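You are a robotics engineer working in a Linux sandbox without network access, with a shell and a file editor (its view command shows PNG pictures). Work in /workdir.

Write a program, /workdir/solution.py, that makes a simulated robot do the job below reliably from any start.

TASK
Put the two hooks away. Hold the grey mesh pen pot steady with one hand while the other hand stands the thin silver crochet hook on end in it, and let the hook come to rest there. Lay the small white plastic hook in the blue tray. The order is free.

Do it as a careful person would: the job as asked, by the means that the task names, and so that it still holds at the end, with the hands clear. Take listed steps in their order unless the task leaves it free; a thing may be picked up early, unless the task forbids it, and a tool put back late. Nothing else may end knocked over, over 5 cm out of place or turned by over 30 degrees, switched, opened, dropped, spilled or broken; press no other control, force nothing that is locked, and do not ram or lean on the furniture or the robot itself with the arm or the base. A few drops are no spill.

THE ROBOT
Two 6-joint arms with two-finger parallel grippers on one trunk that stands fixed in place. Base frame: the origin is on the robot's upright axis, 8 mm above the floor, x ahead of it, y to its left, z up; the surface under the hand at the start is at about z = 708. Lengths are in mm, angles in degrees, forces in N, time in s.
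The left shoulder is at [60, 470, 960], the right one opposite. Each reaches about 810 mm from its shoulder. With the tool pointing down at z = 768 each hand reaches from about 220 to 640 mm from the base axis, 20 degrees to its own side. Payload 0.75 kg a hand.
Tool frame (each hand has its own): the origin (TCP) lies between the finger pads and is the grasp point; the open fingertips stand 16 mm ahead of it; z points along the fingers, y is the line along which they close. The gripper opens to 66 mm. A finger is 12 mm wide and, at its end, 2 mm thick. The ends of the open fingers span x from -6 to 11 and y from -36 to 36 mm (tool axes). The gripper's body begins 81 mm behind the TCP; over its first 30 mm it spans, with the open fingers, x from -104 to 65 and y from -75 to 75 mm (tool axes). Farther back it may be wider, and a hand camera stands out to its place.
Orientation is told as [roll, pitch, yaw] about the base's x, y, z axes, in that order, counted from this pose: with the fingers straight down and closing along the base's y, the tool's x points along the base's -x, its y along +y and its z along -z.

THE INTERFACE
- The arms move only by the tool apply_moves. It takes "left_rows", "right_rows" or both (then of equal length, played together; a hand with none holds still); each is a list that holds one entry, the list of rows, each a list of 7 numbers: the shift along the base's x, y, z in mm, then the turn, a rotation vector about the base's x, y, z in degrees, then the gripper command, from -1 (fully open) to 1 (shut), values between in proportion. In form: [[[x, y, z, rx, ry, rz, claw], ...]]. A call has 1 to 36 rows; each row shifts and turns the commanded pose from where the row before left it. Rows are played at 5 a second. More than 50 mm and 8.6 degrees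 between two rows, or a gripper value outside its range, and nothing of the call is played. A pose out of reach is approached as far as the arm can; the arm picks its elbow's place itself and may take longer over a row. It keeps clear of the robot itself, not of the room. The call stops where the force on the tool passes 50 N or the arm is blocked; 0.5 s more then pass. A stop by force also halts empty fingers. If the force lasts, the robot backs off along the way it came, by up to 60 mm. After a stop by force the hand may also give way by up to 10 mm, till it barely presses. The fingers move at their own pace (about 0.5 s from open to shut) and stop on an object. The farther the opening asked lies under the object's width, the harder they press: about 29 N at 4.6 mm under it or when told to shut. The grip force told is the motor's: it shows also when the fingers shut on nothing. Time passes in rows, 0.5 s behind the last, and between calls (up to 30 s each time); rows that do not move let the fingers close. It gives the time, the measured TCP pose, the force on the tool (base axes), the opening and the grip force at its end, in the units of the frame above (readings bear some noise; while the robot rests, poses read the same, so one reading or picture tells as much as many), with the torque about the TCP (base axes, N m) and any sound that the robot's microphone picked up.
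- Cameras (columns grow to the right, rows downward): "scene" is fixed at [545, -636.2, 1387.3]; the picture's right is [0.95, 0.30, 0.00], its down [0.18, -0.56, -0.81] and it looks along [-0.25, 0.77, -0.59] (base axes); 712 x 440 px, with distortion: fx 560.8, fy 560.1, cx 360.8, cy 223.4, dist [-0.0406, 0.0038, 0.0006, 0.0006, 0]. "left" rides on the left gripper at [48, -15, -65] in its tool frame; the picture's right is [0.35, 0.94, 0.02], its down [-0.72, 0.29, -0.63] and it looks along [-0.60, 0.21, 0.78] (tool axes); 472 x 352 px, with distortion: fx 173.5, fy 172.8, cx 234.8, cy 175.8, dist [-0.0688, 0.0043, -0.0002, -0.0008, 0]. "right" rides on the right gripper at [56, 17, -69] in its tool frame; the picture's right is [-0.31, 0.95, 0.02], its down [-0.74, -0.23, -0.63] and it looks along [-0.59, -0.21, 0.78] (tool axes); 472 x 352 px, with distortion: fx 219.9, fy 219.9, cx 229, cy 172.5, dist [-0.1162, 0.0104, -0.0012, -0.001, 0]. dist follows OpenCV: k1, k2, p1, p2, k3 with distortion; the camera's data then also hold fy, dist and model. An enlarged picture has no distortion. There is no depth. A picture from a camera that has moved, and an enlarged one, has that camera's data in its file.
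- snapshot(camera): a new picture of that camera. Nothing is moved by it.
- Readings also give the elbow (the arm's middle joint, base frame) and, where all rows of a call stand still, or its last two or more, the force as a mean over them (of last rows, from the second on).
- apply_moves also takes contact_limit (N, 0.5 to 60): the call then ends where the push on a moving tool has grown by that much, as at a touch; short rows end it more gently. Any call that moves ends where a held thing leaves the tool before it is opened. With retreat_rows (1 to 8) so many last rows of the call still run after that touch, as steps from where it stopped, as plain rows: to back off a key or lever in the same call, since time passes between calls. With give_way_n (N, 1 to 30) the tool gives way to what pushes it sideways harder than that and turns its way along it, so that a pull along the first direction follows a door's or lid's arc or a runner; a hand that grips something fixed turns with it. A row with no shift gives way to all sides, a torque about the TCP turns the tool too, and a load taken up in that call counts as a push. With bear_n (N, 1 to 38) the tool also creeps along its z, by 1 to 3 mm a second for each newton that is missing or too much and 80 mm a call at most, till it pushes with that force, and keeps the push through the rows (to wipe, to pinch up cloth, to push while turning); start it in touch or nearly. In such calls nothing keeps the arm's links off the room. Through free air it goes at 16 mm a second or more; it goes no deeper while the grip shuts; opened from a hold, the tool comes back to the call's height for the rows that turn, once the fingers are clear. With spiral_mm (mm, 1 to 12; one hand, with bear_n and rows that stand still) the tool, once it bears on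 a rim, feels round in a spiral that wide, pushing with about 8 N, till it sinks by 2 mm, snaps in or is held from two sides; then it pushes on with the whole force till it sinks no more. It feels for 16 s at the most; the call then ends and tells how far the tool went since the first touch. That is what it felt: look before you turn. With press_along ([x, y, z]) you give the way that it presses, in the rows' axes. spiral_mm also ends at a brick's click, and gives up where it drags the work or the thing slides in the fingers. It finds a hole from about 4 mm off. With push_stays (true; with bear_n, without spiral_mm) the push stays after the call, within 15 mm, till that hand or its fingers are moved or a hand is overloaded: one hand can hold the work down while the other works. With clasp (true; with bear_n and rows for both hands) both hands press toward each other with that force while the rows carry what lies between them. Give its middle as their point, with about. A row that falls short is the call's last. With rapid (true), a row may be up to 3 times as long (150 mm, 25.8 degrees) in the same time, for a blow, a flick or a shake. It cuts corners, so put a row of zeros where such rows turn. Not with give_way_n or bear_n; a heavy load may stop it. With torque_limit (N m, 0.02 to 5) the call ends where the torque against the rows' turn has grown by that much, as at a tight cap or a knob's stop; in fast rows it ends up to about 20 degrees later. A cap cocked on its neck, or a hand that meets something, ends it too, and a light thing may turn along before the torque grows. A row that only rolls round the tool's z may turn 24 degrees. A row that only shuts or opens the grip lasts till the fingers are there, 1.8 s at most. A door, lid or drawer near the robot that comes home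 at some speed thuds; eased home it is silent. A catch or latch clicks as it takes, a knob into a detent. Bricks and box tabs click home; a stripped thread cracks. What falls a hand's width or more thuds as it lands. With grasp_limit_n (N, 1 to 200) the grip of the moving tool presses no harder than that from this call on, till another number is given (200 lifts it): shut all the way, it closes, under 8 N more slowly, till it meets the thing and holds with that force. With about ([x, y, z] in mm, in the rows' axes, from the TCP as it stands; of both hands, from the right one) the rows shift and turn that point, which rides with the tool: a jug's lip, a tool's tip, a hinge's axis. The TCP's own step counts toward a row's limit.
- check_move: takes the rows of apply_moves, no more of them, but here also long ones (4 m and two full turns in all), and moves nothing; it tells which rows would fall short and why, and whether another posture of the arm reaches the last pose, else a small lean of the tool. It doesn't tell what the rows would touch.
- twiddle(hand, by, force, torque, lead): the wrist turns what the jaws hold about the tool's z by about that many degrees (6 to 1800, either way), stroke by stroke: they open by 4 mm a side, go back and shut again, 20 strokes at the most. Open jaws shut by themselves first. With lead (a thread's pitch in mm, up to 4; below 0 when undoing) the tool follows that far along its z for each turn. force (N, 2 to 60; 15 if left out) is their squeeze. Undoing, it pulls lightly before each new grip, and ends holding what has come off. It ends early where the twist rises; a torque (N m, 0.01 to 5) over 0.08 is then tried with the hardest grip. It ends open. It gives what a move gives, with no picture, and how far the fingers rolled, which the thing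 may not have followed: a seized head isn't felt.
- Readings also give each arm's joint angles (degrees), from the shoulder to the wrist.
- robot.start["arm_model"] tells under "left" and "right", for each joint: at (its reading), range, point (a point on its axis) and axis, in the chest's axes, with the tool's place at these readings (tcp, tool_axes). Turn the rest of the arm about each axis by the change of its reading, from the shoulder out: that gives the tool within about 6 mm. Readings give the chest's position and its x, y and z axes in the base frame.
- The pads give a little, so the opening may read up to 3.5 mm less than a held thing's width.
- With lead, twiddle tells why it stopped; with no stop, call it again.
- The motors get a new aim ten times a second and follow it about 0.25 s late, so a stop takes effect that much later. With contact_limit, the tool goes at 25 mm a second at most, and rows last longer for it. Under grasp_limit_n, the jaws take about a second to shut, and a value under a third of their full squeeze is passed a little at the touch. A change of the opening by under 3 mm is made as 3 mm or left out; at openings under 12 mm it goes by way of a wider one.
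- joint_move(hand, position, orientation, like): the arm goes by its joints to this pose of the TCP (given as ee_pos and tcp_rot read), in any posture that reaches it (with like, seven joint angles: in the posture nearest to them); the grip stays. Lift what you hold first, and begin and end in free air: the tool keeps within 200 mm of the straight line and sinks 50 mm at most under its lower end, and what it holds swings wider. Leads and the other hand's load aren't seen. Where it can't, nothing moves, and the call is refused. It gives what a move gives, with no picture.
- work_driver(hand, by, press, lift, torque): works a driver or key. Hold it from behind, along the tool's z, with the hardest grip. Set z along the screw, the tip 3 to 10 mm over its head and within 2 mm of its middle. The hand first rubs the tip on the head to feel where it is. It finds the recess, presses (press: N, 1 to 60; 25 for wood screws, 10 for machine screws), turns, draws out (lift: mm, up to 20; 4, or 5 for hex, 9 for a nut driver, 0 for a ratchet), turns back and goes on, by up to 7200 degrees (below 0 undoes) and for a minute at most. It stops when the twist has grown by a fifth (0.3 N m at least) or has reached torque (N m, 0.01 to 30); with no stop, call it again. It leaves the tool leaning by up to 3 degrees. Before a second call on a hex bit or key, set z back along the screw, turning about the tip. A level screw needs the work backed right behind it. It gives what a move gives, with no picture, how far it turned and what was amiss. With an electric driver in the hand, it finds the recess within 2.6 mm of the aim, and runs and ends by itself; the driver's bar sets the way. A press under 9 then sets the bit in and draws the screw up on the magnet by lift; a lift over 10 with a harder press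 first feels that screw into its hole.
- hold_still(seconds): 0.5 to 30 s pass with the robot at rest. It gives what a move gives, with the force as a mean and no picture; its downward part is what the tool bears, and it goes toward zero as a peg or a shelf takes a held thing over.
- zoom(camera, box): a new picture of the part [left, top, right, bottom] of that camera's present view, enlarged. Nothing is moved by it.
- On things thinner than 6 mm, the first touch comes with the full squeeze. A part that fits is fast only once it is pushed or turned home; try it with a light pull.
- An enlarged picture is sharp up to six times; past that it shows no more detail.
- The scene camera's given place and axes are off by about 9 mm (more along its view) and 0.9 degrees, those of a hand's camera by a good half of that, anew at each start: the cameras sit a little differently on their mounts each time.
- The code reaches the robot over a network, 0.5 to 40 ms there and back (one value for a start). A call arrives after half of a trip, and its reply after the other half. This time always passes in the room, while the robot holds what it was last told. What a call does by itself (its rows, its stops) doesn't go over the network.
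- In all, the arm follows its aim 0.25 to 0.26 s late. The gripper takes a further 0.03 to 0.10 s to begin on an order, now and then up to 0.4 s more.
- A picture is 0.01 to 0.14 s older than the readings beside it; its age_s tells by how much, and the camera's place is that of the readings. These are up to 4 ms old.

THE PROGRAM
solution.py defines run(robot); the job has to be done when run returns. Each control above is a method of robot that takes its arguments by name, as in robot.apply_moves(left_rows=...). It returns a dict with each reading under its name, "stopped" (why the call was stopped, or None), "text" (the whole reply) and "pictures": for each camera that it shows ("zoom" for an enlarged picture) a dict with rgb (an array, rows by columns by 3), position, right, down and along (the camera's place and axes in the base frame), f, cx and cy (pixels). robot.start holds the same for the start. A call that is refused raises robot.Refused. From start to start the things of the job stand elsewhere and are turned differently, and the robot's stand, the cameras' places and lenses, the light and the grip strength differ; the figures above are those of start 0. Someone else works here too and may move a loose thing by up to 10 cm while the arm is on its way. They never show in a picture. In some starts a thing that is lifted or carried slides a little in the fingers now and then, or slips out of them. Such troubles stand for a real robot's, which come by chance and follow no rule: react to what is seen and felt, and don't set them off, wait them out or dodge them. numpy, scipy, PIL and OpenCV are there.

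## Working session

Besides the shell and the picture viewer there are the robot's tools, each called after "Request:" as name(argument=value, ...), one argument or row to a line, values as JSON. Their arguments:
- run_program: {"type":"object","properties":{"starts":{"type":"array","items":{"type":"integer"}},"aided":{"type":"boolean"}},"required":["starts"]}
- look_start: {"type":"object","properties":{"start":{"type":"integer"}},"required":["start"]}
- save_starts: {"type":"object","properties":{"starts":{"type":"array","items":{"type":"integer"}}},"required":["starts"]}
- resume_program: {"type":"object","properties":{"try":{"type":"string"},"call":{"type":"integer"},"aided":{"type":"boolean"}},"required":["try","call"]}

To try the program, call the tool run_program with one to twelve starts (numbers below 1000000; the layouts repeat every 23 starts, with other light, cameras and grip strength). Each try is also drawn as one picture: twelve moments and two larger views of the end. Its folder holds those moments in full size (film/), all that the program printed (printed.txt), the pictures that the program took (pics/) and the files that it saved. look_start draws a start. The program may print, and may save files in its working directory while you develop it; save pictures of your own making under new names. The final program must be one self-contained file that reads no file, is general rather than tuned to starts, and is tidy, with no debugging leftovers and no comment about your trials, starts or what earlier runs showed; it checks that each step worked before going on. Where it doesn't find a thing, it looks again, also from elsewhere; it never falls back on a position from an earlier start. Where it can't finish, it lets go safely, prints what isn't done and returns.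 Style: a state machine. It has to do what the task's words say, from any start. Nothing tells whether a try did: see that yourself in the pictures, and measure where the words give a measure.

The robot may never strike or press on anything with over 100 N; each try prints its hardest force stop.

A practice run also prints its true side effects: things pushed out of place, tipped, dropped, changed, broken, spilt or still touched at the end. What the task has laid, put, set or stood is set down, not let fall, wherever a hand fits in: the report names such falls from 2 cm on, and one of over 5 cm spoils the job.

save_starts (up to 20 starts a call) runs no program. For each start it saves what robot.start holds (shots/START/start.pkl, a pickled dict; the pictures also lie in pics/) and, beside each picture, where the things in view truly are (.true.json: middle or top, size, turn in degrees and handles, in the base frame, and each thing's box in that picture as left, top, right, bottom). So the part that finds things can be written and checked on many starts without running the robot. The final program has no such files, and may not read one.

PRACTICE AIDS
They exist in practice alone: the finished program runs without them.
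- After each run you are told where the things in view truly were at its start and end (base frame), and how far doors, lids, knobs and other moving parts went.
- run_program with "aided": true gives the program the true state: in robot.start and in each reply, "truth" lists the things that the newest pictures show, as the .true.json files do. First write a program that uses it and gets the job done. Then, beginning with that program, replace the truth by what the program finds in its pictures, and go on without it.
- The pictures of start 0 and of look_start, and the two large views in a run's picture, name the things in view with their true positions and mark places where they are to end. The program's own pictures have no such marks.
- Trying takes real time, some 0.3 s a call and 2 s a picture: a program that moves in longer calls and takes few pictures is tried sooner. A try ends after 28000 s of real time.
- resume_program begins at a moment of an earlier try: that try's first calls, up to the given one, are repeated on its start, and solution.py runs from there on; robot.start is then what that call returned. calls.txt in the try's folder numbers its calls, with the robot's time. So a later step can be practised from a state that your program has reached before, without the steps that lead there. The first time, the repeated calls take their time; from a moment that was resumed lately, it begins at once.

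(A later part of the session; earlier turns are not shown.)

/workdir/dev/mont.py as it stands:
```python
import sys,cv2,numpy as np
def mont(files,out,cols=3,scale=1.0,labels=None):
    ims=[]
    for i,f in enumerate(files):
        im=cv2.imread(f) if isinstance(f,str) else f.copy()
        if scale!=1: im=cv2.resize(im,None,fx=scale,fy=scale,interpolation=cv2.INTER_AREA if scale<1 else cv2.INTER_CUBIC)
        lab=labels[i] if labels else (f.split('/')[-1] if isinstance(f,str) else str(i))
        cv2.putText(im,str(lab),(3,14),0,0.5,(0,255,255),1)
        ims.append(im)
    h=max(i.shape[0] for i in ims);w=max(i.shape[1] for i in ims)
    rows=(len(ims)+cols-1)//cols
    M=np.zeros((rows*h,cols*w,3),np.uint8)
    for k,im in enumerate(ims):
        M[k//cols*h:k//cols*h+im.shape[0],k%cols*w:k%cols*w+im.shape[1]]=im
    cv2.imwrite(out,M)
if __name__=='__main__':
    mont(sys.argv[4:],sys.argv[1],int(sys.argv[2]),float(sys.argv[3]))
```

```bash
cd /workdir/dev && cat src/90_job.py
```

```text
# --------------------------------------------------------------------------------------
# The job
# --------------------------------------------------------------------------------------

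class State(enum.Enum):
    FIND_TRAY = enum.auto()
    CALIBRATE = enum.auto()
    SURVEY = enum.auto()
    CHOOSE = enum.auto()
    PICK_WHITE_HOOK = enum.auto()
    LAY_WHITE_HOOK = enum.auto()
    LAY_BACK_CROCHET_HOOK = enum.auto()
    FETCH_POT = enum.auto()
    HOLD_POT = enum.auto()
    PICK_CROCHET_HOOK = enum.auto()
    STAND_CROCHET_HOOK = enum.auto()
    RELEASE_POT = enum.auto()
    RETURN_POT = enum.auto()
    RECOVER = enum.auto()
    LOOK_AROUND = enum.auto()
    GIVE_UP = enum.auto()
    DONE = enum.auto()


class Job:
    """The state machine: each state is a method that does its step and returns the next state."""
    GOALS = {WhiteHook: "the white hook does not lie in the blue tray",
             CrochetHook: "the crochet hook does not stand in the pen pot"}

    def __init__(self, robot):
        self.link, self.calibration, self.room = Link(robot), Calibration(robot.start), Room()
        self.hands = [Hand(side, self.link, self.calibration, self.room) for side in ("right", "left")]
        self.hands[0].other, self.hands[1].other = self.hands[::-1]
        self.eyes = Eyes(self.link, self.calibration, {hand.side: hand for hand in self.hands})
        self.scout = Scout(self.eyes, self.room)
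        self.things = self.scout.things
        self.worker = self.hands[1]
        self.overviews = []
        self.calibrated = False
        self.to_do = set(self.GOALS)
        self.rod_lifted = False
        self.pot_home = None  # where the pot stood, as long as it stands elsewhere
        self.setbacks = []
        self.hemmed_in = False  # whether the last setback was for want of a way

    def run(self):
        state = State.FIND_TRAY
        while state is not State.DONE:
            try:
                state = getattr(self, state.name.lower())()
            except Setback as setback:
                self.setbacks.append(str(setback))
                self.hemmed_in = isinstance(setback, NoWay)
                hopeless = len(self.setbacks) > 14 or self.setbacks.count(str(setback)) > 4
                state = State.GIVE_UP if hopeless else State.RECOVER

    def find_tray(self):
        self.calibration.sightings.clear()
        self.scout.park(*self.hands)
        for camera in self.scout.outlooks():
            self.overviews.append(self.eyes.whole(camera))
            tray = self.calibration.tray = search_tray(self.overviews[-1])
            if tray is not None and self.scout.sight_tray(camera, 2 * DEG):
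                return State.CALIBRATE
        raise Setback("the blue tray was not found")

    def calibrate(self):
        for hand in self.hands:
            sighted = 0
            for _ in range(9):
                if sighted < 5 and self.scout.overlook(hand, self.scout.tray.place, 27 * DEG):
                    self.overviews.append(self.eyes.whole(hand.side))
                    self.calibration.add_fingers(self.overviews[-1])
                    sighted += self.scout.sight_tray(hand.side, (14 if sighted == 0 else 6) * DEG)
            self.scout.park(hand)
            if sighted < 2:
                raise Setback(f"the {hand.side} hand could not see the tray")
        self.scout.sight_tray("scene", 6 * DEG)
        if self.calibration.worst_misfit() > 4:
            raise Setback("the pictures of the tray do not agree")
        self.calibrated = True
        return State.SURVEY

    def survey(self):
        """See where the things are and what is left to do."""
        self.scout.park(self.worker, self.worker.other)
        self.scout.search([Pot, WhiteHook] + [CrochetHook] * (CrochetHook in self.to_do))
        self.room.map_clutter([self.calibration.place(view) for view in self.overviews],
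                              self.scout.tray, self.scout.first.values())
        stood = CrochetHook not in self.to_do
        done = {WhiteHook: self.white_hook_lies(), CrochetHook: self.crochet_hook_stands()}
        self.to_do = {kind for kind in done if not done[kind]}
        if stood and not done[CrochetHook]:
            raise Setback("the crochet hook is not seen in the pot")
        return State.CHOOSE

    def white_hook_lies(self):
        hook = self.things.get(WhiteHook)
        return hook is not None and self.scout.tray.contains(hook.corners).all()

    def crochet_hook_stands(self):
        rod = self.things.get(CrochetHook)
        elsewhere = CrochetHook in self.to_do and rod is not None and rod.score >= SURE
        if elsewhere or not self.rod_lifted or Pot not in self.things:
            return False
        return self.scout.rod_in_pot(self.nearest_first(Pot)[0])

    def nearest_first(self, kind):
        place = self.things[kind].centre
        return sorted(self.hands, key=lambda hand: np.linalg.norm(place - SHOULDER[hand.side]))

    def choose(self):
        """Choose the next part of the job that can be done, and the hand that does it."""
        pot, rod, hook = map(self.things.get, (Pot, CrochetHook, WhiteHook))
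        if WhiteHook in self.to_do and hook:
            for hand in self.nearest_first(WhiteHook):
                if plan_white_hook(hand, hook, self.scout.tray).possible:
                    self.worker = hand
                    return State.PICK_WHITE_HOOK
        if CrochetHook in self.to_do and rod and pot:
            hands = [hand for hand in self.nearest_first(CrochetHook) if rod_grasps(hand, rod).possible]
            strayed = rod.distance(self.scout.first[CrochetHook]) > 50
            for hand in hands:
                if (rod.distance(pot) > 170 or not strayed) and plan_hold(hand.other, rod, pot).possible:
                    self.worker = hand
                    return State.HOLD_POT
            for hand in hands:
                if strayed and plan_rod_back(hand, rod, self.scout.first[CrochetHook]).possible:
                    self.worker = hand
                    return State.LAY_BACK_CROCHET_HOOK
            if hands:
                return State.FETCH_POT
        if self.pot_home is not None and pot:
            return State.RETURN_POT
        if self.to_do:
            raise NoWay("a thing was not found or is out of reach")
        return State.DONE

    def reach_for(self, hand, kind, plan, height):
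        """Bring the open hand over a thing, looking at it on the way. Returns the grasp."""
        purpose = f"to grasp the {kind.NAME}"
        grasp = plan(self.things[kind]).best(purpose)
        thing = self.scout.confirm(hand, kind, hand.joints(grasp.tcp + UP * height, grasp.axes))
        grasp = plan(thing).best(purpose)
        hand.bring_over(grasp, height)
        seen = self.scout.last_look(hand, kind)
        swing = seen.axes @ thing.axes.T
        grasp.tcp, grasp.axes = seen.centre + swing @ (grasp.tcp - thing.centre), swing @ grasp.axes
        hand.grip(grasp.gap)
        hand.settle(grasp.tcp + UP * (height - 12), grasp.axes)
        return grasp

    def pick_white_hook(self):
        hand, tray = self.worker, self.scout.tray
        grasp = self.reach_for(hand, WhiteHook, lambda hook: plan_white_hook(hand, hook, tray), 45)
        hand.settle(grasp.tcp, grasp.axes, step=6)
        hand.close_on(self.things[WhiteHook], 20)
        hand.lift(tray.top - tray.place[2] + 14)
        return State.LAY_WHITE_HOOK

    def lay_white_hook(self):
        hand = self.worker
        for _ in range(4):
            tray = self.scout.tray
            pose = poses_in_tray(hand, hand.grasp, hand.thing, tray).best("to lay the white hook down")
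            hand.bring_over(pose, tray.top - tray.floor[2] + 14, margin=8)
            if not (self.scout.follow_tray(hand.side) or self.scout.follow_tray("scene")):
                break
            if np.linalg.norm(self.scout.tray.place - tray.place) < 8:
                self.scout.note(hand.set_down(pose))
                hand.rise(55)
                return State.SURVEY
        raise Setback("the tray is not under the hand")

    def take_crochet_hook(self, plan):
        hand = self.worker
        grasp = self.reach_for(hand, CrochetHook, plan, 35)
        if not hand.touch_down(grasp.tcp, grasp.axes):
            raise Setback("the fingers did not meet the table")
        hand.close_on(self.things[CrochetHook], 200)
        self.rod_lifted = True
        hand.lift(35)

    def lay_back_crochet_hook(self):
        """Take the crochet hook from where the hands would be in each other's way."""
        hand, first = self.worker, self.scout.first[CrochetHook]
        self.take_crochet_hook(lambda rod: plan_rod_back(hand, rod, first))
        pose = poses_as_first(hand, hand.grasp, hand.thing, first).best("to lay the crochet hook back")
        hand.bring_over(pose, 35)
        self.scout.note(hand.set_down(pose))
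        hand.rise(45)
        return State.SURVEY

    def hold_pot(self):
        hand, rod = self.worker.other, self.things[CrochetHook]
        grasp = self.reach_for(hand, Pot, lambda pot: plan_hold(hand, rod, pot), 35)
        hand.settle(grasp.tcp, grasp.axes, step=6, within=1.5)
        hand.close_on(self.things[Pot], 7)
        return State.PICK_CROCHET_HOOK

    def pick_crochet_hook(self):
        hand, holder = self.worker, self.worker.other

        def plan(rod):
            grasps, costs = plan_rod(hand, rod, holder.thing, [holder.balls(holder.q)])
            return Poses(grasps.tcp, grasps.axes, grasps.gap, costs[0])

        self.take_crochet_hook(plan)
        return State.STAND_CROCHET_HOOK

    def stand_crochet_hook(self):
        hand, holder = self.worker, self.worker.other
        height = holder.thing.size + OVER_RIM
        stands = standing_poses(hand, hand.held, holder.thing)
        stands.cost += stands.crowding(hand, [holder.balls(holder.q)], height, hand.load)[0]
        pose = stands.best("to stand the crochet hook in the pot")
        hand.bring_over(pose, height)
        holder.check_hold()
        self.scout.note(hand.set_down(pose))
        self.link.call("hold_still", seconds=1)
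        tcp, axes = hand.pose
        hand.glide(tcp + 25 * (UP - axes[:, 2]), axes, step=6)
        self.link.call("hold_still", seconds=3)
        self.to_do.remove(CrochetHook)
        return State.RELEASE_POT

    def release_pot(self):
        self.scout.park(self.worker)
        self.worker.other.let_go()
        self.worker.other.rise(45)
        return State.SURVEY

    def fetch_pot(self):
        """Bring a pot that only one hand can reach to where both can."""
        self.move_pot(place_for_pot(self.room, self.things[Pot]))
        return State.SURVEY

    def return_pot(self):
        if np.linalg.norm(self.things[Pot].foot - self.pot_home) > 25:
            self.move_pot(self.pot_home)
            return State.SURVEY
        self.pot_home = None
        return State.CHOOSE

    def move_pot(self, place):
        pot = self.things[Pot]
        hand = min(self.hands, key=lambda hand: plan_pot_move(hand, pot, place).cost.min(initial=np.inf))
        self.worker = hand
        grasp = self.reach_for(hand, Pot, lambda pot: plan_pot_move(hand, pot, place), 45)
        hand.settle(grasp.tcp, grasp.axes, step=6, within=1.5)
        hand.close_on(self.things[Pot], 15)
        if self.pot_home is None:
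            self.pot_home = hand.thing.foot
        hand.lift(17)
        pose = Poses(hand.grasp.tcp + place - hand.thing.foot, hand.grasp.axes, grasp.gap, 0.0)
        hand.settle(pose.tcp + UP * 17, pose.axes, step=10)
        self.scout.note(hand.set_down(pose))
        hand.rise(60)

    def free_hand(self, hand):
        """Put back what the hand still carries, open it and lift it clear."""
        if hand.holds and len(hand.load):
            hand.bring_over(hand.grasp, 35)
            self.scout.note(hand.set_down(hand.grasp))
        hand.let_go()
        if self.calibrated and self.room.clearance(hand.balls(hand.q), ("unmapped",)) < 20:
            hand.rise(45)

    def recover(self):
        for hand in self.hands:
            hand.failures.append(hand.q)
        self.free_hand(self.worker)
        self.scout.park(self.worker)
        self.free_hand(self.worker.other)
        if not self.calibrated:
            return State.FIND_TRAY
        return State.LOOK_AROUND if self.hemmed_in else State.SURVEY

    def look_around(self):
        """More pictures from above make the map finer, which may open a way."""
        for kind, thing in self.things.items():
            hand = self.nearest_first(kind)[0]
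            self.scout.park(hand.other)
            if self.scout.overlook(hand, thing.centre, 60 * DEG):
                self.overviews.append(self.eyes.whole(hand.side))
        return State.SURVEY

    def give_up(self):
        for hand in (self.worker, self.worker.other):
            for step in (self.free_hand, Hand.let_go, self.scout.park):
                with contextlib.suppress(Setback):
                    step(hand)
        undone = [goal for kind, goal in self.GOALS.items() if kind in self.to_do]
        undone += ["the pen pot is not back at its place"] * (self.pot_home is not None)
        print(f"Not done: {'; '.join(undone) or 'the last check'}. Reason: {self.setbacks[-1]}.")
        return State.DONE


def run(robot):
    Job(robot).run()
```

```bash
cd /workdir/dev && cat src/40_things.py && cat src/25_edges.py
```

```text
# --------------------------------------------------------------------------------------
# The pot and the hooks, found by the edges of their known shapes
# --------------------------------------------------------------------------------------

class Thing:
    """A thing of known shape, which is given about its own middle in shares of its size."""
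    STANCES = [np.eye(3)]  # the ways it can lie, the usual one first
    YAWS = [0.0]
    CLUTTER_COST = 0.0

    def __init__(self, centre, axes, size):
        self.centre, self.axes, self.size = centre, axes, size
        self.view, self.score = None, 0.0  # the picture that it was found in, and how well

    @classmethod
    def resting(cls, place, axes, size):
        return cls(place - UP * size * (cls.CORNERS @ axes[2]).min(), axes, size)

    def placed(self, local):
        return self.centre + self.size * np.asarray(local) @ self.axes.T

    def within(self, origin, axes):
        """The same thing, told in the frame with this origin and these axes."""
        return type(self)((self.centre - origin) @ axes, axes.T @ self.axes, self.size)

    def carried(self, grasp, tcp, axes):
        """Where the thing is when the tool that took it in this grasp has this pose."""
        held = self.within(grasp.tcp, grasp.axes)
        return type(self)(tcp + axes @ held.centre, axes @ held.axes, self.size)

    def balls(self):
        return np.column_stack([self.placed(self.BALLS[:, :3]), self.BALLS[:, 3] * self.size])

    @property
    def corners(self):
        return self.placed(self.CORNERS)

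    @property
    def bottom(self):
        return self.corners[:, 2].min()

    @property
    def foot(self):
        return np.append(self.centre[:2], self.bottom)

    def distance(self, other):
        return np.linalg.norm((self.centre - other.centre)[:2])

    def local_outline(self, view):
        return self.outline_from((view.position - self.centre) @ self.axes / self.size)

    def match(self, edges, tolerance, outline=None, shifts=np.zeros((1, 3))):
        points, directions = outline or self.local_outline(edges.view)
        return edges.match(self.placed(points), directions @ self.axes.T, tolerance, shifts)

    def halo(self, view, spacing, margin=9.0):
        """Points that the view shows just outside of the thing."""
        across = np.linalg.svd((view.position - self.centre)[None])[2][1:]
        out = level(np.linspace(0, 2 * np.pi, 13))[:, :2] @ across
        ring = self.corners[(out @ self.corners.T).argmax(1)] + margin * out
        return points_on(zip(ring, ring[1:]), spacing)[0]

    def rate(self, edges):
        """How well the picture shows this shape: pale, with edges of all its directions, and
        standing by itself."""
        outline = self.local_outline(edges.view)
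        matches = np.maximum(self.match(edges, 0.7, outline)[0], 0)
        kinds = np.abs(outline[1]).argmax(1)
        weakest = min(matches[kinds == k].mean() for k in np.unique(kinds))
        pale = sample(edges.pale, edges.view.project(self.placed(outline[0]))).mean()
        clutter = edges.clutter(self.halo(edges.view, 3.0))[0]
        unusual = len(self.STANCES) > 1 and self.axes[2, 2] < 0.9
        return (0.65 * matches.mean() + 0.35 * weakest - 0.06 * unusual
                - self.CLUTTER_COST * (np.sqrt(clutter) + 1 - pale))

    def moved(self, change):
        """The thing shifted (3 values), turned (3) and grown (1)."""
        return type(self)(self.centre + change[:3], rotation(change[3:6]) @ self.axes,
                          self.size * (1 + change[6]))

    def fitted(self, edges, ground, grow=False):
        """The thing, on a ground of this height, moved onto its edges in the picture."""
        ways = np.diag([2, 2, 2, 3 * DEG, 3 * DEG, 3 * DEG, 0.03])
        ways[6, 2] = 0.03 * (self.centre[2] - self.bottom)
        ways = ways[[True, True, False, False, False, len(self.YAWS) > 1, grow]]
        thing = self.moved(np.eye(7)[2] * (ground - self.bottom))
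        near = places_round(np.zeros(3), 11, 1.0)
        thing.centre += near[thing.match(edges, 1.0, shifts=near).mean(1).argmax()]
        for tolerance in (1.4, 0.8):
            outline = thing.local_outline(edges.view)
            best = climb(lambda values: thing.moved(values @ ways).match(edges, tolerance, outline).mean(),
                         np.zeros(len(ways)), tolerance / 2)
            thing = thing.moved(best @ ways)
        thing.score, thing.view = thing.rate(edges), edges.view
        return thing

    @classmethod
    def search(cls, edges, places, sizes, stances=1, grow=True):
        """The likeliest finds at these places on the table, the best first."""
        view = edges.view
        places = places[view.shows(view.project(places))]
        tiles = np.unique(places[:, :2] // 100, axis=0, return_inverse=True)[1]
        finds = []
        for tile in np.unique(tiles):
            here = places[tiles == tile]
            shifts = here - here.mean(0)
            for stance, yaw, size in itertools.product(cls.STANCES[:stances], cls.YAWS, sizes):
                thing = cls.resting(here.mean(0), turn("z", yaw) @ stance, size)
                scores = (thing.match(edges, 2.0, shifts=shifts).mean(1)
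                          - 2 * cls.CLUTTER_COST * edges.clutter(thing.halo(view, 12.0), shifts))
                thing.centre, thing.score = thing.centre + shifts[scores.argmax()], scores.max()
                finds.append(thing)
        likely = []
        for thing in sorted(finds, key=lambda find: -find.score):
            if sum(thing.distance(other) < 25 for other in likely) < 4 + stances:
                likely.append(thing)
            if len(likely) > 16 + 2 * stances:
                break
        return sorted((thing.fitted(edges, places[0, 2], grow) for thing in likely),
                      key=lambda find: -find.score)


class Pot(Thing):
    """Its size is its height. The hooks come in the same size."""
    NAME = "pen pot"
    RADIUS, WALL, BASE, BORE = 0.41, 0.393, 0.405, 0.38  # radii of rim, mesh, base and inside
    RIM = np.array([0.017, 0.017, 0.034])  # half the width and height of the rim's ring
    FLOOR = 0.04
    AROUND = level(np.arange(0, 360, 10) * DEG)
    CORNERS = np.vstack([AROUND * RADIUS - UP / 2, AROUND * RADIUS + UP / 2])
    BALLS = np.column_stack([CORNERS[::4] * 0.85, np.full(18, 0.08)])

    def outline_from(self, eye):
        tangent = np.cross(UP, self.AROUND)
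        rim = self.AROUND * (self.RADIUS - self.RIM[0]) + UP * 0.48
        aside = unit(np.cross(tangent, eye - rim)) * self.RIM
        front = self.AROUND @ eye > self.RADIUS
        skirt = self.AROUND * self.BORE - UP * 0.41
        passing = skirt + (eye - skirt) * 0.91 / (eye[2] + 0.41)
        inside = np.linalg.norm(passing[:, :2], axis=1) < self.BORE - 0.01
        parts = [(rim + aside, tangent), (rim - aside, tangent), (skirt[inside], tangent[inside]),
                 (self.AROUND[front] * self.BASE - UP / 2, tangent[front])]
        if np.hypot(*eye[:2]) > 1.5 * self.RADIUS:
            half = np.arccos(self.RADIUS / np.hypot(*eye[:2]))
            flanks = level(bearing(eye) + np.array([-half, half])) * self.WALL
            parts.append(points_on(zip(flanks - 0.4 * UP, flanks + 0.4 * UP), 0.1))
        return tuple(map(np.vstack, zip(*parts)))

    @property
    def mouth(self):
        return self.placed(UP / 2)


class CrochetHook(Thing):
    """A rod along x with a flat thumb rest; the head is at the end of greater x."""
    NAME = "crochet hook"
    HALF, RADIUS = 0.626, 0.024
    REST_FROM, REST_TO, REST_HALF_WIDTH = -0.225, 0.04, 0.044
    CORNERS = cube(0, np.array([HALF, RADIUS, RADIUS]))
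    BALLS = np.array([(x, 0, 0, 0.03) for x in np.linspace(-0.61, 0.61, 9)])
    YAWS = np.arange(0, 360, 5) * DEG
    CLUTTER_COST = 0.5

    def outline_from(self, eye):
        along, wide = np.eye(3)[0], np.eye(3)[1] * self.REST_HALF_WIDTH
        aside = unit(np.cross(along, eye)) * self.RADIUS
        rest = np.outer([self.REST_FROM, self.REST_TO], along)
        top = rest + UP * self.RADIUS * np.sign(eye[2])
        lines = [(end - wide, end + wide) for end in top] * 2
        for side in (-1, 1):
            lines += [top + side * wide, (side * aside - along * self.HALF, side * aside + rest[0]),
                      (side * aside + along * self.HALF, side * aside + rest[1])]
            lines += [(side * along * self.HALF - aside, side * along * self.HALF + aside)] * 3
        return points_on(lines, 0.06)


class WhiteHook(Thing):
    """A bracket: a base plate along x with a tall plate at one end and a short one at the other."""
    NAME = "white hook"
    HALF = np.array([0.228, 0.079, 0.15])
    PLATE, SHORT = 0.038, 0.18
    YAWS = np.arange(0, 360, 12) * DEG
    CLUTTER_COST = 0.25
    STANCES = [np.eye(3), *turn("x", np.array([90, -90]) * DEG),
               *turn("y", np.array([90, -90, 164]) * DEG)]
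    CORNERS = cube(0, HALF) - np.outer([0, 0, 0, 0, 0, 1, 0, 1], UP) * (2 * HALF[2] - SHORT)
    BALLS = np.array([(x, 0, z, 0.09) for x in (-0.16, 0, 0.16) for z in (-0.07, 0.07)])

    def outline_from(self, eye):
        (x, y, z), t = self.HALF, self.PLATE
        profile = np.array([(-x, y, -z), (x, y, -z), (x, y, self.SHORT - z), (x - t, y, self.SHORT - z),
                            (x - t, y, t - z), (t - x, y, t - z), (t - x, y, z), (-x, y, z)])
        back = profile * [1, -1, 1]
        points, directions = points_on([*zip(profile, np.roll(profile, 1, 0)), *zip(profile, back),
                                        *zip(back, np.roll(back, 1, 0))], 0.06)
        toward = unit(eye - points) + 1e-9
        seen = np.ones(len(points), bool)
        for low, high in ((0, 4), (0, 6), (1, 3)):
            reach = (np.stack([back[low], profile[high]])[:, None] - points) / toward
            seen &= reach.max(0).min(1) - np.maximum(reach.min(0).max(1), 0) < 1e-3
        return points[seen], directions[seen]

    def pinches(self):
        """Where it can be pinched from above as it lies: place, heading and width."""
        (x, y, z), t = self.HALF, self.PLATE
        tall, base, short = self.placed([(t / 2 - x, 0, 0), (0, 0, t / 2 - z),
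                                         (x - t / 2, 0, self.SHORT / 2 - z)])
        rise = self.axes[2]
        if abs(rise[1]) > 0.7:
            ways = [(base, 2, t), (tall, 0, t)]
        else:
            ways = [(max(tall, base, short, key=lambda plate: plate[2]), 1, 2 * y)]
            ways += [(tall, 0, t)] if rise[2] > 0.7 else []
        return [(plate, bearing(self.axes[:, k]) + np.pi / 2, width * self.size)
                for plate, k, width in ways]


def find_in_pot(pot):
    """The crochet hook, leaning in the pot, that best hides the mesh in the pot's picture."""
    feet = places_round(pot.placed(UP * (Pot.FLOOR - 0.5)), 0.36 * pot.size, 8)
    k, toward = choices(range(len(feet)), np.arange(0, 360, 2) * DEG)
    ways = unit(pot.placed(UP / 2 + level(toward) * (Pot.BORE - CrochetHook.RADIUS)) - feet[k])
    points = feet[k] + ways * np.linspace(0.45, 1.15, 24)[:, None, None] * pot.size
    rays = unit(pot.view.position - points)
    passing = points + rays * (pot.mouth - points)[..., 2:] / rays[..., 2:]
    seen = np.linalg.norm(passing - pot.mouth, axis=-1) < Pot.RADIUS * pot.size + 1
    across = np.cross(rays, ways)
    on, *beside = [(roughness(pot.view, points + unit(across) * aside * pot.size, ways)
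                    * np.linalg.norm(across, axis=-1) * seen).sum(0) for aside in (0, -0.06, 0.06)]
    scores = (np.minimum(*beside) - on) / (np.minimum(*beside) + on + 0.15)
    foot, way = feet[k[scores.argmax()]], ways[scores.argmax()]
    rod = CrochetHook(foot + way * CrochetHook.HALF * pot.size,
                      turn("z", bearing(way)) @ turn("y", -np.arcsin(way[2])), pot.size)
    rod.score = scores.max()
    return rod


def slopes(image):
    return np.stack([cv2.Sobel(image, -1, 1, 0), cv2.Sobel(image, -1, 0, 1)], -1) / 8


def doubled(v):
    """Unit vectors at twice the angle, so that opposite directions count as one."""
    x, y = np.moveaxis(unit(v), -1, 0)
    return np.stack([x * x - y * y, 2 * x * y], -1)


def points_on(lines, spacing):
    """Evenly spread points on these lines (pairs of ends), and the lines' directions there."""
    points, directions = [], []
    for a, b in lines:
        count = max(round(np.linalg.norm(b - a) / spacing), 1)
        points.append(a + np.outer((np.arange(count) + 0.5) / count, b - a))
        directions.append(np.tile(unit(b - a), (count, 1)))
    return np.vstack(points), np.vstack(directions)


def climb(score, start, steps):
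    """The values near start at which the score is highest."""
    simplex = np.vstack([np.zeros(len(start)), np.eye(len(start))])
    fit = minimize(lambda v: -score(start + v * steps), simplex[0], method="Nelder-Mead",
                   options={"initial_simplex": simplex, "xatol": 0.05, "fatol": 1e-3})
    return start + fit.x * steps


def sharp_edges(light):
    """The way that the light's sharp edges run (doubled; faint ones count less, and 1000 is a
    full one), and where they are strong."""
    slope = slopes(blur(light, 1.0))
    x, y = np.moveaxis(slope * 4000, -1, 0).astype(np.int16, order="C")
    thin = cv2.Canny(x, y, 1, 1, L2gradient=True) > 0
    sharp = np.einsum("ijk,ijk->ij", slopes(blur(light, 1.0) - blur(light, 3.0)), unit(slope)).clip(0)
    usual = cv2.medianBlur(np.uint8(np.minimum(sharp * 2e4, 255)), 61)[thin] / 2e4
    sharp, grain = sharp[thin], np.clip(2.5 * usual, 0.003, 0.011)
    lines, strong = np.zeros(slope.shape, np.int16), np.zeros(light.shape, np.uint8)
    lines[thin] = -1000 * doubled(slope[thin]) * (sharp ** 3 / (sharp ** 3 + grain ** 3))[:, None]
    strong[thin] = sharp > np.maximum(1.7 * grain, 0.011)
    return lines, strong


def roughness(view, points, directions):
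    """How much the light varies round these points, along these directions."""
    slope, first, second = slopes(blur(view.light(), 1.0)), [0, 0, 1, 1], [0, 1, 0, 1]
    sigma = 0.6 * view.pixels_per_mm(points.reshape(-1, 3).mean(0))
    uv = view.project(points)
    way = np.float32(unit(view.project(points + directions) - uv))
    squares = sample(blur(slope[..., first] * slope[..., second], sigma), uv)
    return np.abs((squares * way[..., first] * way[..., second]).sum(-1)) ** 0.5


class Edges:
    """The sharp edges of a view with their directions, and where table and tray are bare."""

    def __init__(self, view):
        self.view = view
        self.lines, strong = sharp_edges(view.light())
        colours = view.colours()
        self.pale = np.uint8((colours[..., 1] < 0.2) & (colours[..., 2] > 0.4))
        self.marked = blur((self.pale | tinted(colours, *TRAY_HUES)) <= cv2.dilate(strong, None), 1.5)
        self.blurred = {}

    def match(self, points, directions, tolerance, shifts=np.zeros((1, 3))):
        """For each shift of these points: how well each lies, within the tolerance (mm), on an
        edge of its direction."""
        view, middle = self.view, shifts.mean(0)
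        pixels = tolerance * view.pixels_per_mm(points.mean(0) + middle)
        sigma = 2 ** (round(2 * np.log2(np.clip(pixels, 1, 16))) / 2)
        if sigma not in self.blurred:
            self.blurred[sigma] = np.int16(blur(self.lines, sigma) * np.float32(2.5 * sigma))
        way = doubled(view.project(points + middle + directions) - view.project(points + middle))
        found = sample(self.blurred[sigma], view.project(points, shifts))
        return np.tanh(np.einsum("snk,nk->sn", np.float32(found), np.float32(way * 1.5e-3)))

    def clutter(self, points, shifts=np.zeros((1, 3))):
        """For each shift of these points: the share of them that do not show bare ground."""
        return sample(self.marked, self.view.project(points, shifts), outside=1).mean(1)
```

```bash
cd /workdir/dev && ls && cat q.sh o.sh pics.py util.py && ls ../runs | tail -12
```

```text
build.py
cal1.py
collect.py
core.py
devlog.py
e1.py
e2.py
e3.py
e4.py
e5.py
e6.py
e7.py
e8.py
ed.py
fake.py
kin.py
lag.py
lint.py
maps.py
mont.py
o.sh
odd.py
ov.py
pics.py
q.sh
replay.py
see.py
showlog.py
src
summ.py
t1.py
t10.py
t11.py
t12.py
t13.py
t14.py
t15.py
t15b.py
t16.py
t17.py
t18.py
t19.py
t2.py
t20.py
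t21.py
t22.py
t23.py
t24.py
t25.py
t26.py
t27.py
t28.py
t29.py
t3.py
t30.py
t31.py
t4.py
t5.py
t6.py
t7.py
t8.py
t9.py
tags.py
trace.py
util.py
x1.py
x2.py
#!/bin/bash
# q.sh batch : setbacks, in-pot scores and times
for d in /workdir/runs/$1_start*; do echo "$(basename $d) $(grep ' in_pot' $d/out.txt | grep -o 'sc0\.[0-9]*' | tr '\n' ' ') $(tail -1 $d/out.txt)"; grep '!!' $d/out.txt | grep -v -E "!! (reach_for|close_on|last_look|confirm|best|rod_in_pot|search)" | cut -c1-170 | head -${2:-8}; done
#!/bin/bash
# o.sh run from to  : condensed log
awk -v a=${2:-0} -v b=${3:-99999} '{n=substr($1,2,length($1)-2)+0} n>=a&&n<=b' /workdir/runs/$1/out.txt | grep -v -E "sight_tray|best to look|\] search |\] confirm " | sed -e 's/ up\[0. 0. 1.\]//; s/===========//; s/  */ /g' | cut -c1-${4:-200}
# pics.py cols scale run:i,i ...
from util import *
ims=[];labs=[]
for a in sys.argv[3:]:
    n,I=a.split(':'); r=Try(n)
    for i in I.split(','):
        res=[k['result'] for j,t,k in r.notes if j==int(i.rstrip('o')) and k.get('result')][:1] if i[-1]=='o' else []
        ims.append(cv2.resize(over(r.view(int(i.rstrip('o'))),[mk(x) for x in res]),(472,352))); labs.append(f'{r.n} {i}')
mont(ims,'/workdir/tmp/a.png',int(sys.argv[1]),float(sys.argv[2]),labs)
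import sys,json,pickle,glob,time,os
sys.path.insert(0,'/workdir/dev')
from core import *
from mont import mont
np.set_printoptions(precision=1,suppress=True,linewidth=200)
def shot(s):
    d=pickle.load(open(f'/workdir/shots/{s}/start.pkl','rb')); T=[]
    for c in ['scene','left','right']: T+=json.load(open(f'/workdir/shots/{s}/pics/000_{c}.true.json'))['things']
    d['truth']=T; return d
def thing(r,n,key='centre'):
    for t in r.get('truth') or []:
        if t['name']==n and key in t: return t
def bgr(v): return np.clip(v.rgb[...,::-1],0,255).astype(np.uint8).copy()
def load(d):
    return pickle.load(open(d+'/log.pkl','rb'))
def view_of(d,log,i,cal=None):
    n,k,r=log[i]; c=list(r['pictures'])[0]
    f=[f for f in sorted(glob.glob(d+'/pics/*.png')) if '/000_' not in f][sum(len(e[2].get('pictures',{})) for e in log[1:i])]; assert f.endswith(c+'.png'),f
    v=View(k['camera'],dict(r['pictures'][c],rgb=cv2.imread(f)[...,::-1]))
    return cal.place(v) if cal else v
def start_of(d,log):
    r=log[0][2]
    return dict(r,pictures={c:dict(p,rgb=cv2.imread(f'{d}/pics/000_{c}.png')[...,::-1]) for c,p in r['pictures'].items()})
RUNS=['007_start6','008_start12','008_start14','008_start17','009_start0','009_start18']+['010_start%d'%s for s in(3,4,7,10,11,16)]
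class Run:
    def __init__(s,name):
        s.name=name; s.d='/workdir/runs/'+name; s.n=int(name.split('start')[1]); s.log,s.notes=load(s.d); s.start=start_of(s.d,s.log)
        s.cal=Calibration(s.start); s.truth={'truth':[t for e in s.log for t in e[2].get('truth') or []]+shot(s.n%23)['truth']}
        for i,t,k in s.notes:
            if t=='calib':
                if len(k['errors'])==36: s.cal.residuals(np.r_[k['errors'],k['tray']])
                elif os.path.exists(s.d+'/cal.npy'): s.cal.residuals(np.load(s.d+'/cal.npy'))
                else:
                    c=s.cal; c.errors[:30]=k['errors']; c.tray=Tray(k['tray'])
                    for v in s.views('cal')+[c.place(View(x,s.start['pictures'][x])) for x in SHOULDER]:
                        t,o=spot_tray(v,c.tray,90)
                        if t is not None: c.sightings.append((v,o))
                    c.add(*c.sightings.pop()); np.save(s.d+'/cal.npy',np.r_[c.errors,c.tray.values])
    def views(s,tag,cam=None): return [view_of(s.d,s.log,i,s.cal) for i,t,k in s.notes if t==tag and cam in(None,s.log[i][1]['camera'])]
    def pano(s):
        k=[k for i,t,k in s.notes if t=='pano'][0]; v=View('scene',dict(k,rgb=cv2.imread(s.d+'/pano.png')[...,::-1]/0.85))
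        v.as_told=View('scene',s.start['pictures']['scene']).as_told; return s.cal.place(v)
    def thing(s,n,key='centre'): return thing(s.truth,n,key)
def crop(im,c,r,out):
    return cv2.warpAffine(im,np.array([[out/2/r,0,out/2-c[0]*out/2/r],[0,out/2/r,out/2-c[1]*out/2/r]]),(out,out),flags=cv2.INTER_CUBIC)
KINDS={'pen pot':Pot,'crochet hook':CrochetHook,'white printed hook':WhiteHook}
def true_thing(r,n):
    t=r.thing(n); H=r.thing('pen pot')['size'][2]
    return KINDS[n].resting(np.array([*t['centre'][:2],t['foot_top_z'][0]]),turn('z',(t['yaw']+120*(n=='crochet hook'))*DEG),H)
def draw(v,ths,rad,out=260):
    c=v.project(ths[0].centre); R=rad*v.pixels_per_mm(ths[0].centre); im=crop(bgr(v),c,R,out)
    for th,col in zip(ths,[(0,0,255),(0,255,0),(255,0,0)]):
        for p in (v.project(th.placed(th.local_outline(v)[0]))-c)*out/2/R+out/2: cv2.circle(im,tuple(np.round(p*8).astype(int)),8,col,-1,cv2.LINE_AA,3)
    return im
KN={'Pot':Pot,'CrochetHook':CrochetHook,'WhiteHook':WhiteHook}
def mk(d):
    t=KN[d['kind']](d['centre'],d['axes'],d['size']); t.score=d['score']; return t
class Try:
    def __init__(s,name):
        s.d=name if '/' in name else '/workdir/runs/'+name; s.n=int(name.split('start')[1]); s.log,s.notes=load(s.d); s.start=start_of(s.d,s.log)
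        f=Calibration.add_fingers; Calibration.add_fingers=lambda s,v:None; s.cal=Calibration(s.start); Calibration.add_fingers=f
        k=[k for i,t,k in s.notes if t=='calib' and k['tray'] is not None][-1]; s.cal.residuals(np.r_[k['errors'],k['tray']])
    def view(s,i):
        while not s.log[i][2].get('pictures') or 'camera' not in s.log[i][1]: i-=1
        return view_of(s.d,s.log,i,s.cal)
    def truth(s,name,i=None,key='centre'):
        for e in reversed(s.log[:None if i is None else i+1]):
            t=thing(e[2],name,key)
            if t: return t
    def arm(s,side,i):
        import types
        link=types.SimpleNamespace(reading=[e[2] for e in s.log[:i+1] if 'left_ee_pos' in e[2]][-1]); return Arm(side,link,s.cal,Room())
def over(v,ths):
    im=bgr(v)
    for th,col in zip(ths,[(0,0,255),(0,255,0),(255,0,0)]):
        for p in v.project(th.placed(th.local_outline(v)[0])): cv2.circle(im,tuple(np.clip(np.round(p*8),-9999,9999).astype(int)),12,col,-1,cv2.LINE_AA,3)
    return im
def state(r,i):
    import types
    link=types.SimpleNamespace(reading=[e[2] for e in r.log[:i+1] if 'left_ee_pos' in e[2]][-1]); room=Room()
    L,R=[Hand(s,link,r.cal,room) for s in SHOULDER]; L.other=R; R.other=L
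    room.lay_table(r.cal.tray); things={}; first={}
    for j,t,k in r.notes:
        res=k.get('result')
        if j<=i and t in('examine','confirm','last_look') and res and res['score']>0.5:
            things[res['kind']]=mk(res); first.setdefault(res['kind'],mk(res))
    for th in things.values(): room.put(th)
    end=[j for j,t,k in r.notes if t=='calibrate'][-1]
    views=[r.view(j) for j in range(end) if r.log[j][0]=='snapshot']
    room.map_clutter(views,r.cal.tray,first.values())
    return L,R,room,things
023_start46
024_start11
025_start50
025_start51
025_start52
025_start53
025_start56
025_start57
025_start58
025_start59
025_start60
025_start61
```

```bash
cd /workdir/dev && grep -n ' in_pot' ../runs/025_start57/out.txt | cut -c1-160; ./o.sh 025_start57 150 185 170
```

```text
91:[177] in_pot scene <crochet hook [465.1  42.4 851. ] yaw73 up[1.  0.  0.1] s98.4 sc0.23 err [11.1  5.4  5. ]>
92:[177] in_pot left <crochet hook [467.   38.7 851.1] yaw132 up[1. 0. 0.] s98.4 sc0.22 err [13.   1.7  5.1]>
117:[256] in_pot scene <crochet hook [447.9  21.8 839.4] yaw-27 up[0.8 0.  0.6] s98.4 sc0.21 err [ -6.1 -15.2  -6.6]>
118:[256] in_pot left <crochet hook [467.1  36.4 850.5] yaw102 up[1.  0.  0.1] s97.9 sc0.30 err [13.1 -0.6  4.5]>
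162:[372] in_pot scene <crochet hook [448.4  20.8 839.4] yaw-27 up[0.8 0.  0.6] s98.3 sc0.21 err [ -4.6 -16.2  -6.6]>
163:[372] in_pot left <crochet hook [466.4  36.8 850.3] yaw108 up[1.  0.  0.1] s97.9 sc0.22 err [13.4 -0.2  4.3]>
193:[458] in_pot scene <crochet hook [448.3  20.9 839.3] yaw-27 up[0.8 0.  0.6] s98.2 sc0.20 err [ -4.7 -16.1  -6.7]>
194:[458] in_pot left <crochet hook [454.2  39.3 848.2] yaw7 up[1.  0.  0.3] s97.9 sc0.28 err [1.2 2.3 2.2]>
224:[569] in_pot scene <crochet hook [448.4  20.8 839.4] yaw-27 up[0.8 0.  0.6] s98.2 sc0.21 err [ -4.6 -16.2  -6.6]>
225:[569] in_pot left <crochet hook [457.6  39.2 849.3] yaw9 up[1.  0.  0.2] s97.8 sc0.26 err [4.6 2.2 3.3]>
271:[677] in_pot scene <crochet hook [465.5  42.6 850.9] yaw73 up[1.  0.  0.1] s98.3 sc0.20 err [11.5  4.6  4.9]>
272:[677] in_pot left <crochet hook [467.2  36.8 850.4] yaw102 up[1.  0.  0.1] s97.9 sc0.25 err [13.2 -1.2  4.4]>
296:[759] in_pot scene <crochet hook [448.3  22.  839.4] yaw-27 up[0.8 0.  0.6] s98.3 sc0.21 err [ -5.7 -16.   -6.6]>
297:[759] in_pot left <crochet hook [467.4  37.  850.5] yaw102 up[1.  0.  0.1] s97.9 sc0.27 err [13.4 -1.   4.5]>
340:[872] in_pot scene <crochet hook [458.1  21.1 844.1] yaw-20 up[0.9 0.  0.5] s98.1 sc0.28 err [ 1.1 -7.9 -0.9]>
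341:[872] in_pot left <crochet hook [465.3  27.4 849.3] yaw-12 up[1.  0.  0.2] s97.9 sc0.52 err [ 8.3 -1.6  4.3]>
[156] touch_down True off [-0.2 -0.4 -2.7] steps [ 2.8 2.3 1.7 4.4 2.5 1.7 -0.1 0.1] F [5.9 4.5 5.1 4.6 5.3 4.5 6.6 8.2 9. ]
[163] stand_crochet_hook -> State.RELEASE_POT t=246.7
[169] release_pot -> State.SURVEY t=259.2
[172] follow_tray scene -> True [526.9 124.2 785.6] L126.5 err [ 1.9 -0.8 0.5]
[173] examine scene 15 -> <pen pot [443.3 17.8 834.8] yaw0 s98.4 sc0.82 err [4.3 0.8 1.8]> 
[174] examine scene 15 -> <white hook [527.8 124.5 800.4] yaw-45 s98.4 sc0.66 err [ 0.8 -0.5 -2.6]> 
[177] examine left 15 -> <pen pot [439.5 16.8 834.8] yaw0 s98.4 sc0.79 err [ 0.5 -0.2 1.8]> 
[177] in_pot scene <crochet hook [465.1 42.4 851. ] yaw73 up[1. 0. 0.1] s98.4 sc0.23 err [11.1 5.4 5. ]>
[177] in_pot left <crochet hook [467. 38.7 851.1] yaw132 up[1. 0. 0.] s98.4 sc0.22 err [13. 1.7 5.1]>
[178] rod_in_pot left -> False 
[178] !! survey -> Setback the crochet hook is not seen in the pot
[178] recover -> State.SURVEY t=279.1
[180] follow_tray scene -> True [527. 124.2 785.6] L126.6 err [ 2. -0.8 0.5]
[181] examine scene 15 -> <pen pot [443.2 17.8 834.8] yaw0 s98.4 sc0.82 err [4.2 0.8 1.8]> 
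[182] examine scene 15 -> <white hook [527.8 124.5 800.4] yaw-46 s98.4 sc0.67 err [ 0.8 -0.5 -2.6]> 
[183] examine scene 15 -> <crochet hook [451.5 50.1 788. ] yaw97 s98.4 sc0.07 err [ -2.5 13.1 -58. ]> 
```

```bash
cd /workdir/dev && python3 pics.py 3 1.0 025_start57:173,177,256,458,872,868
```

```text
(no output)
```

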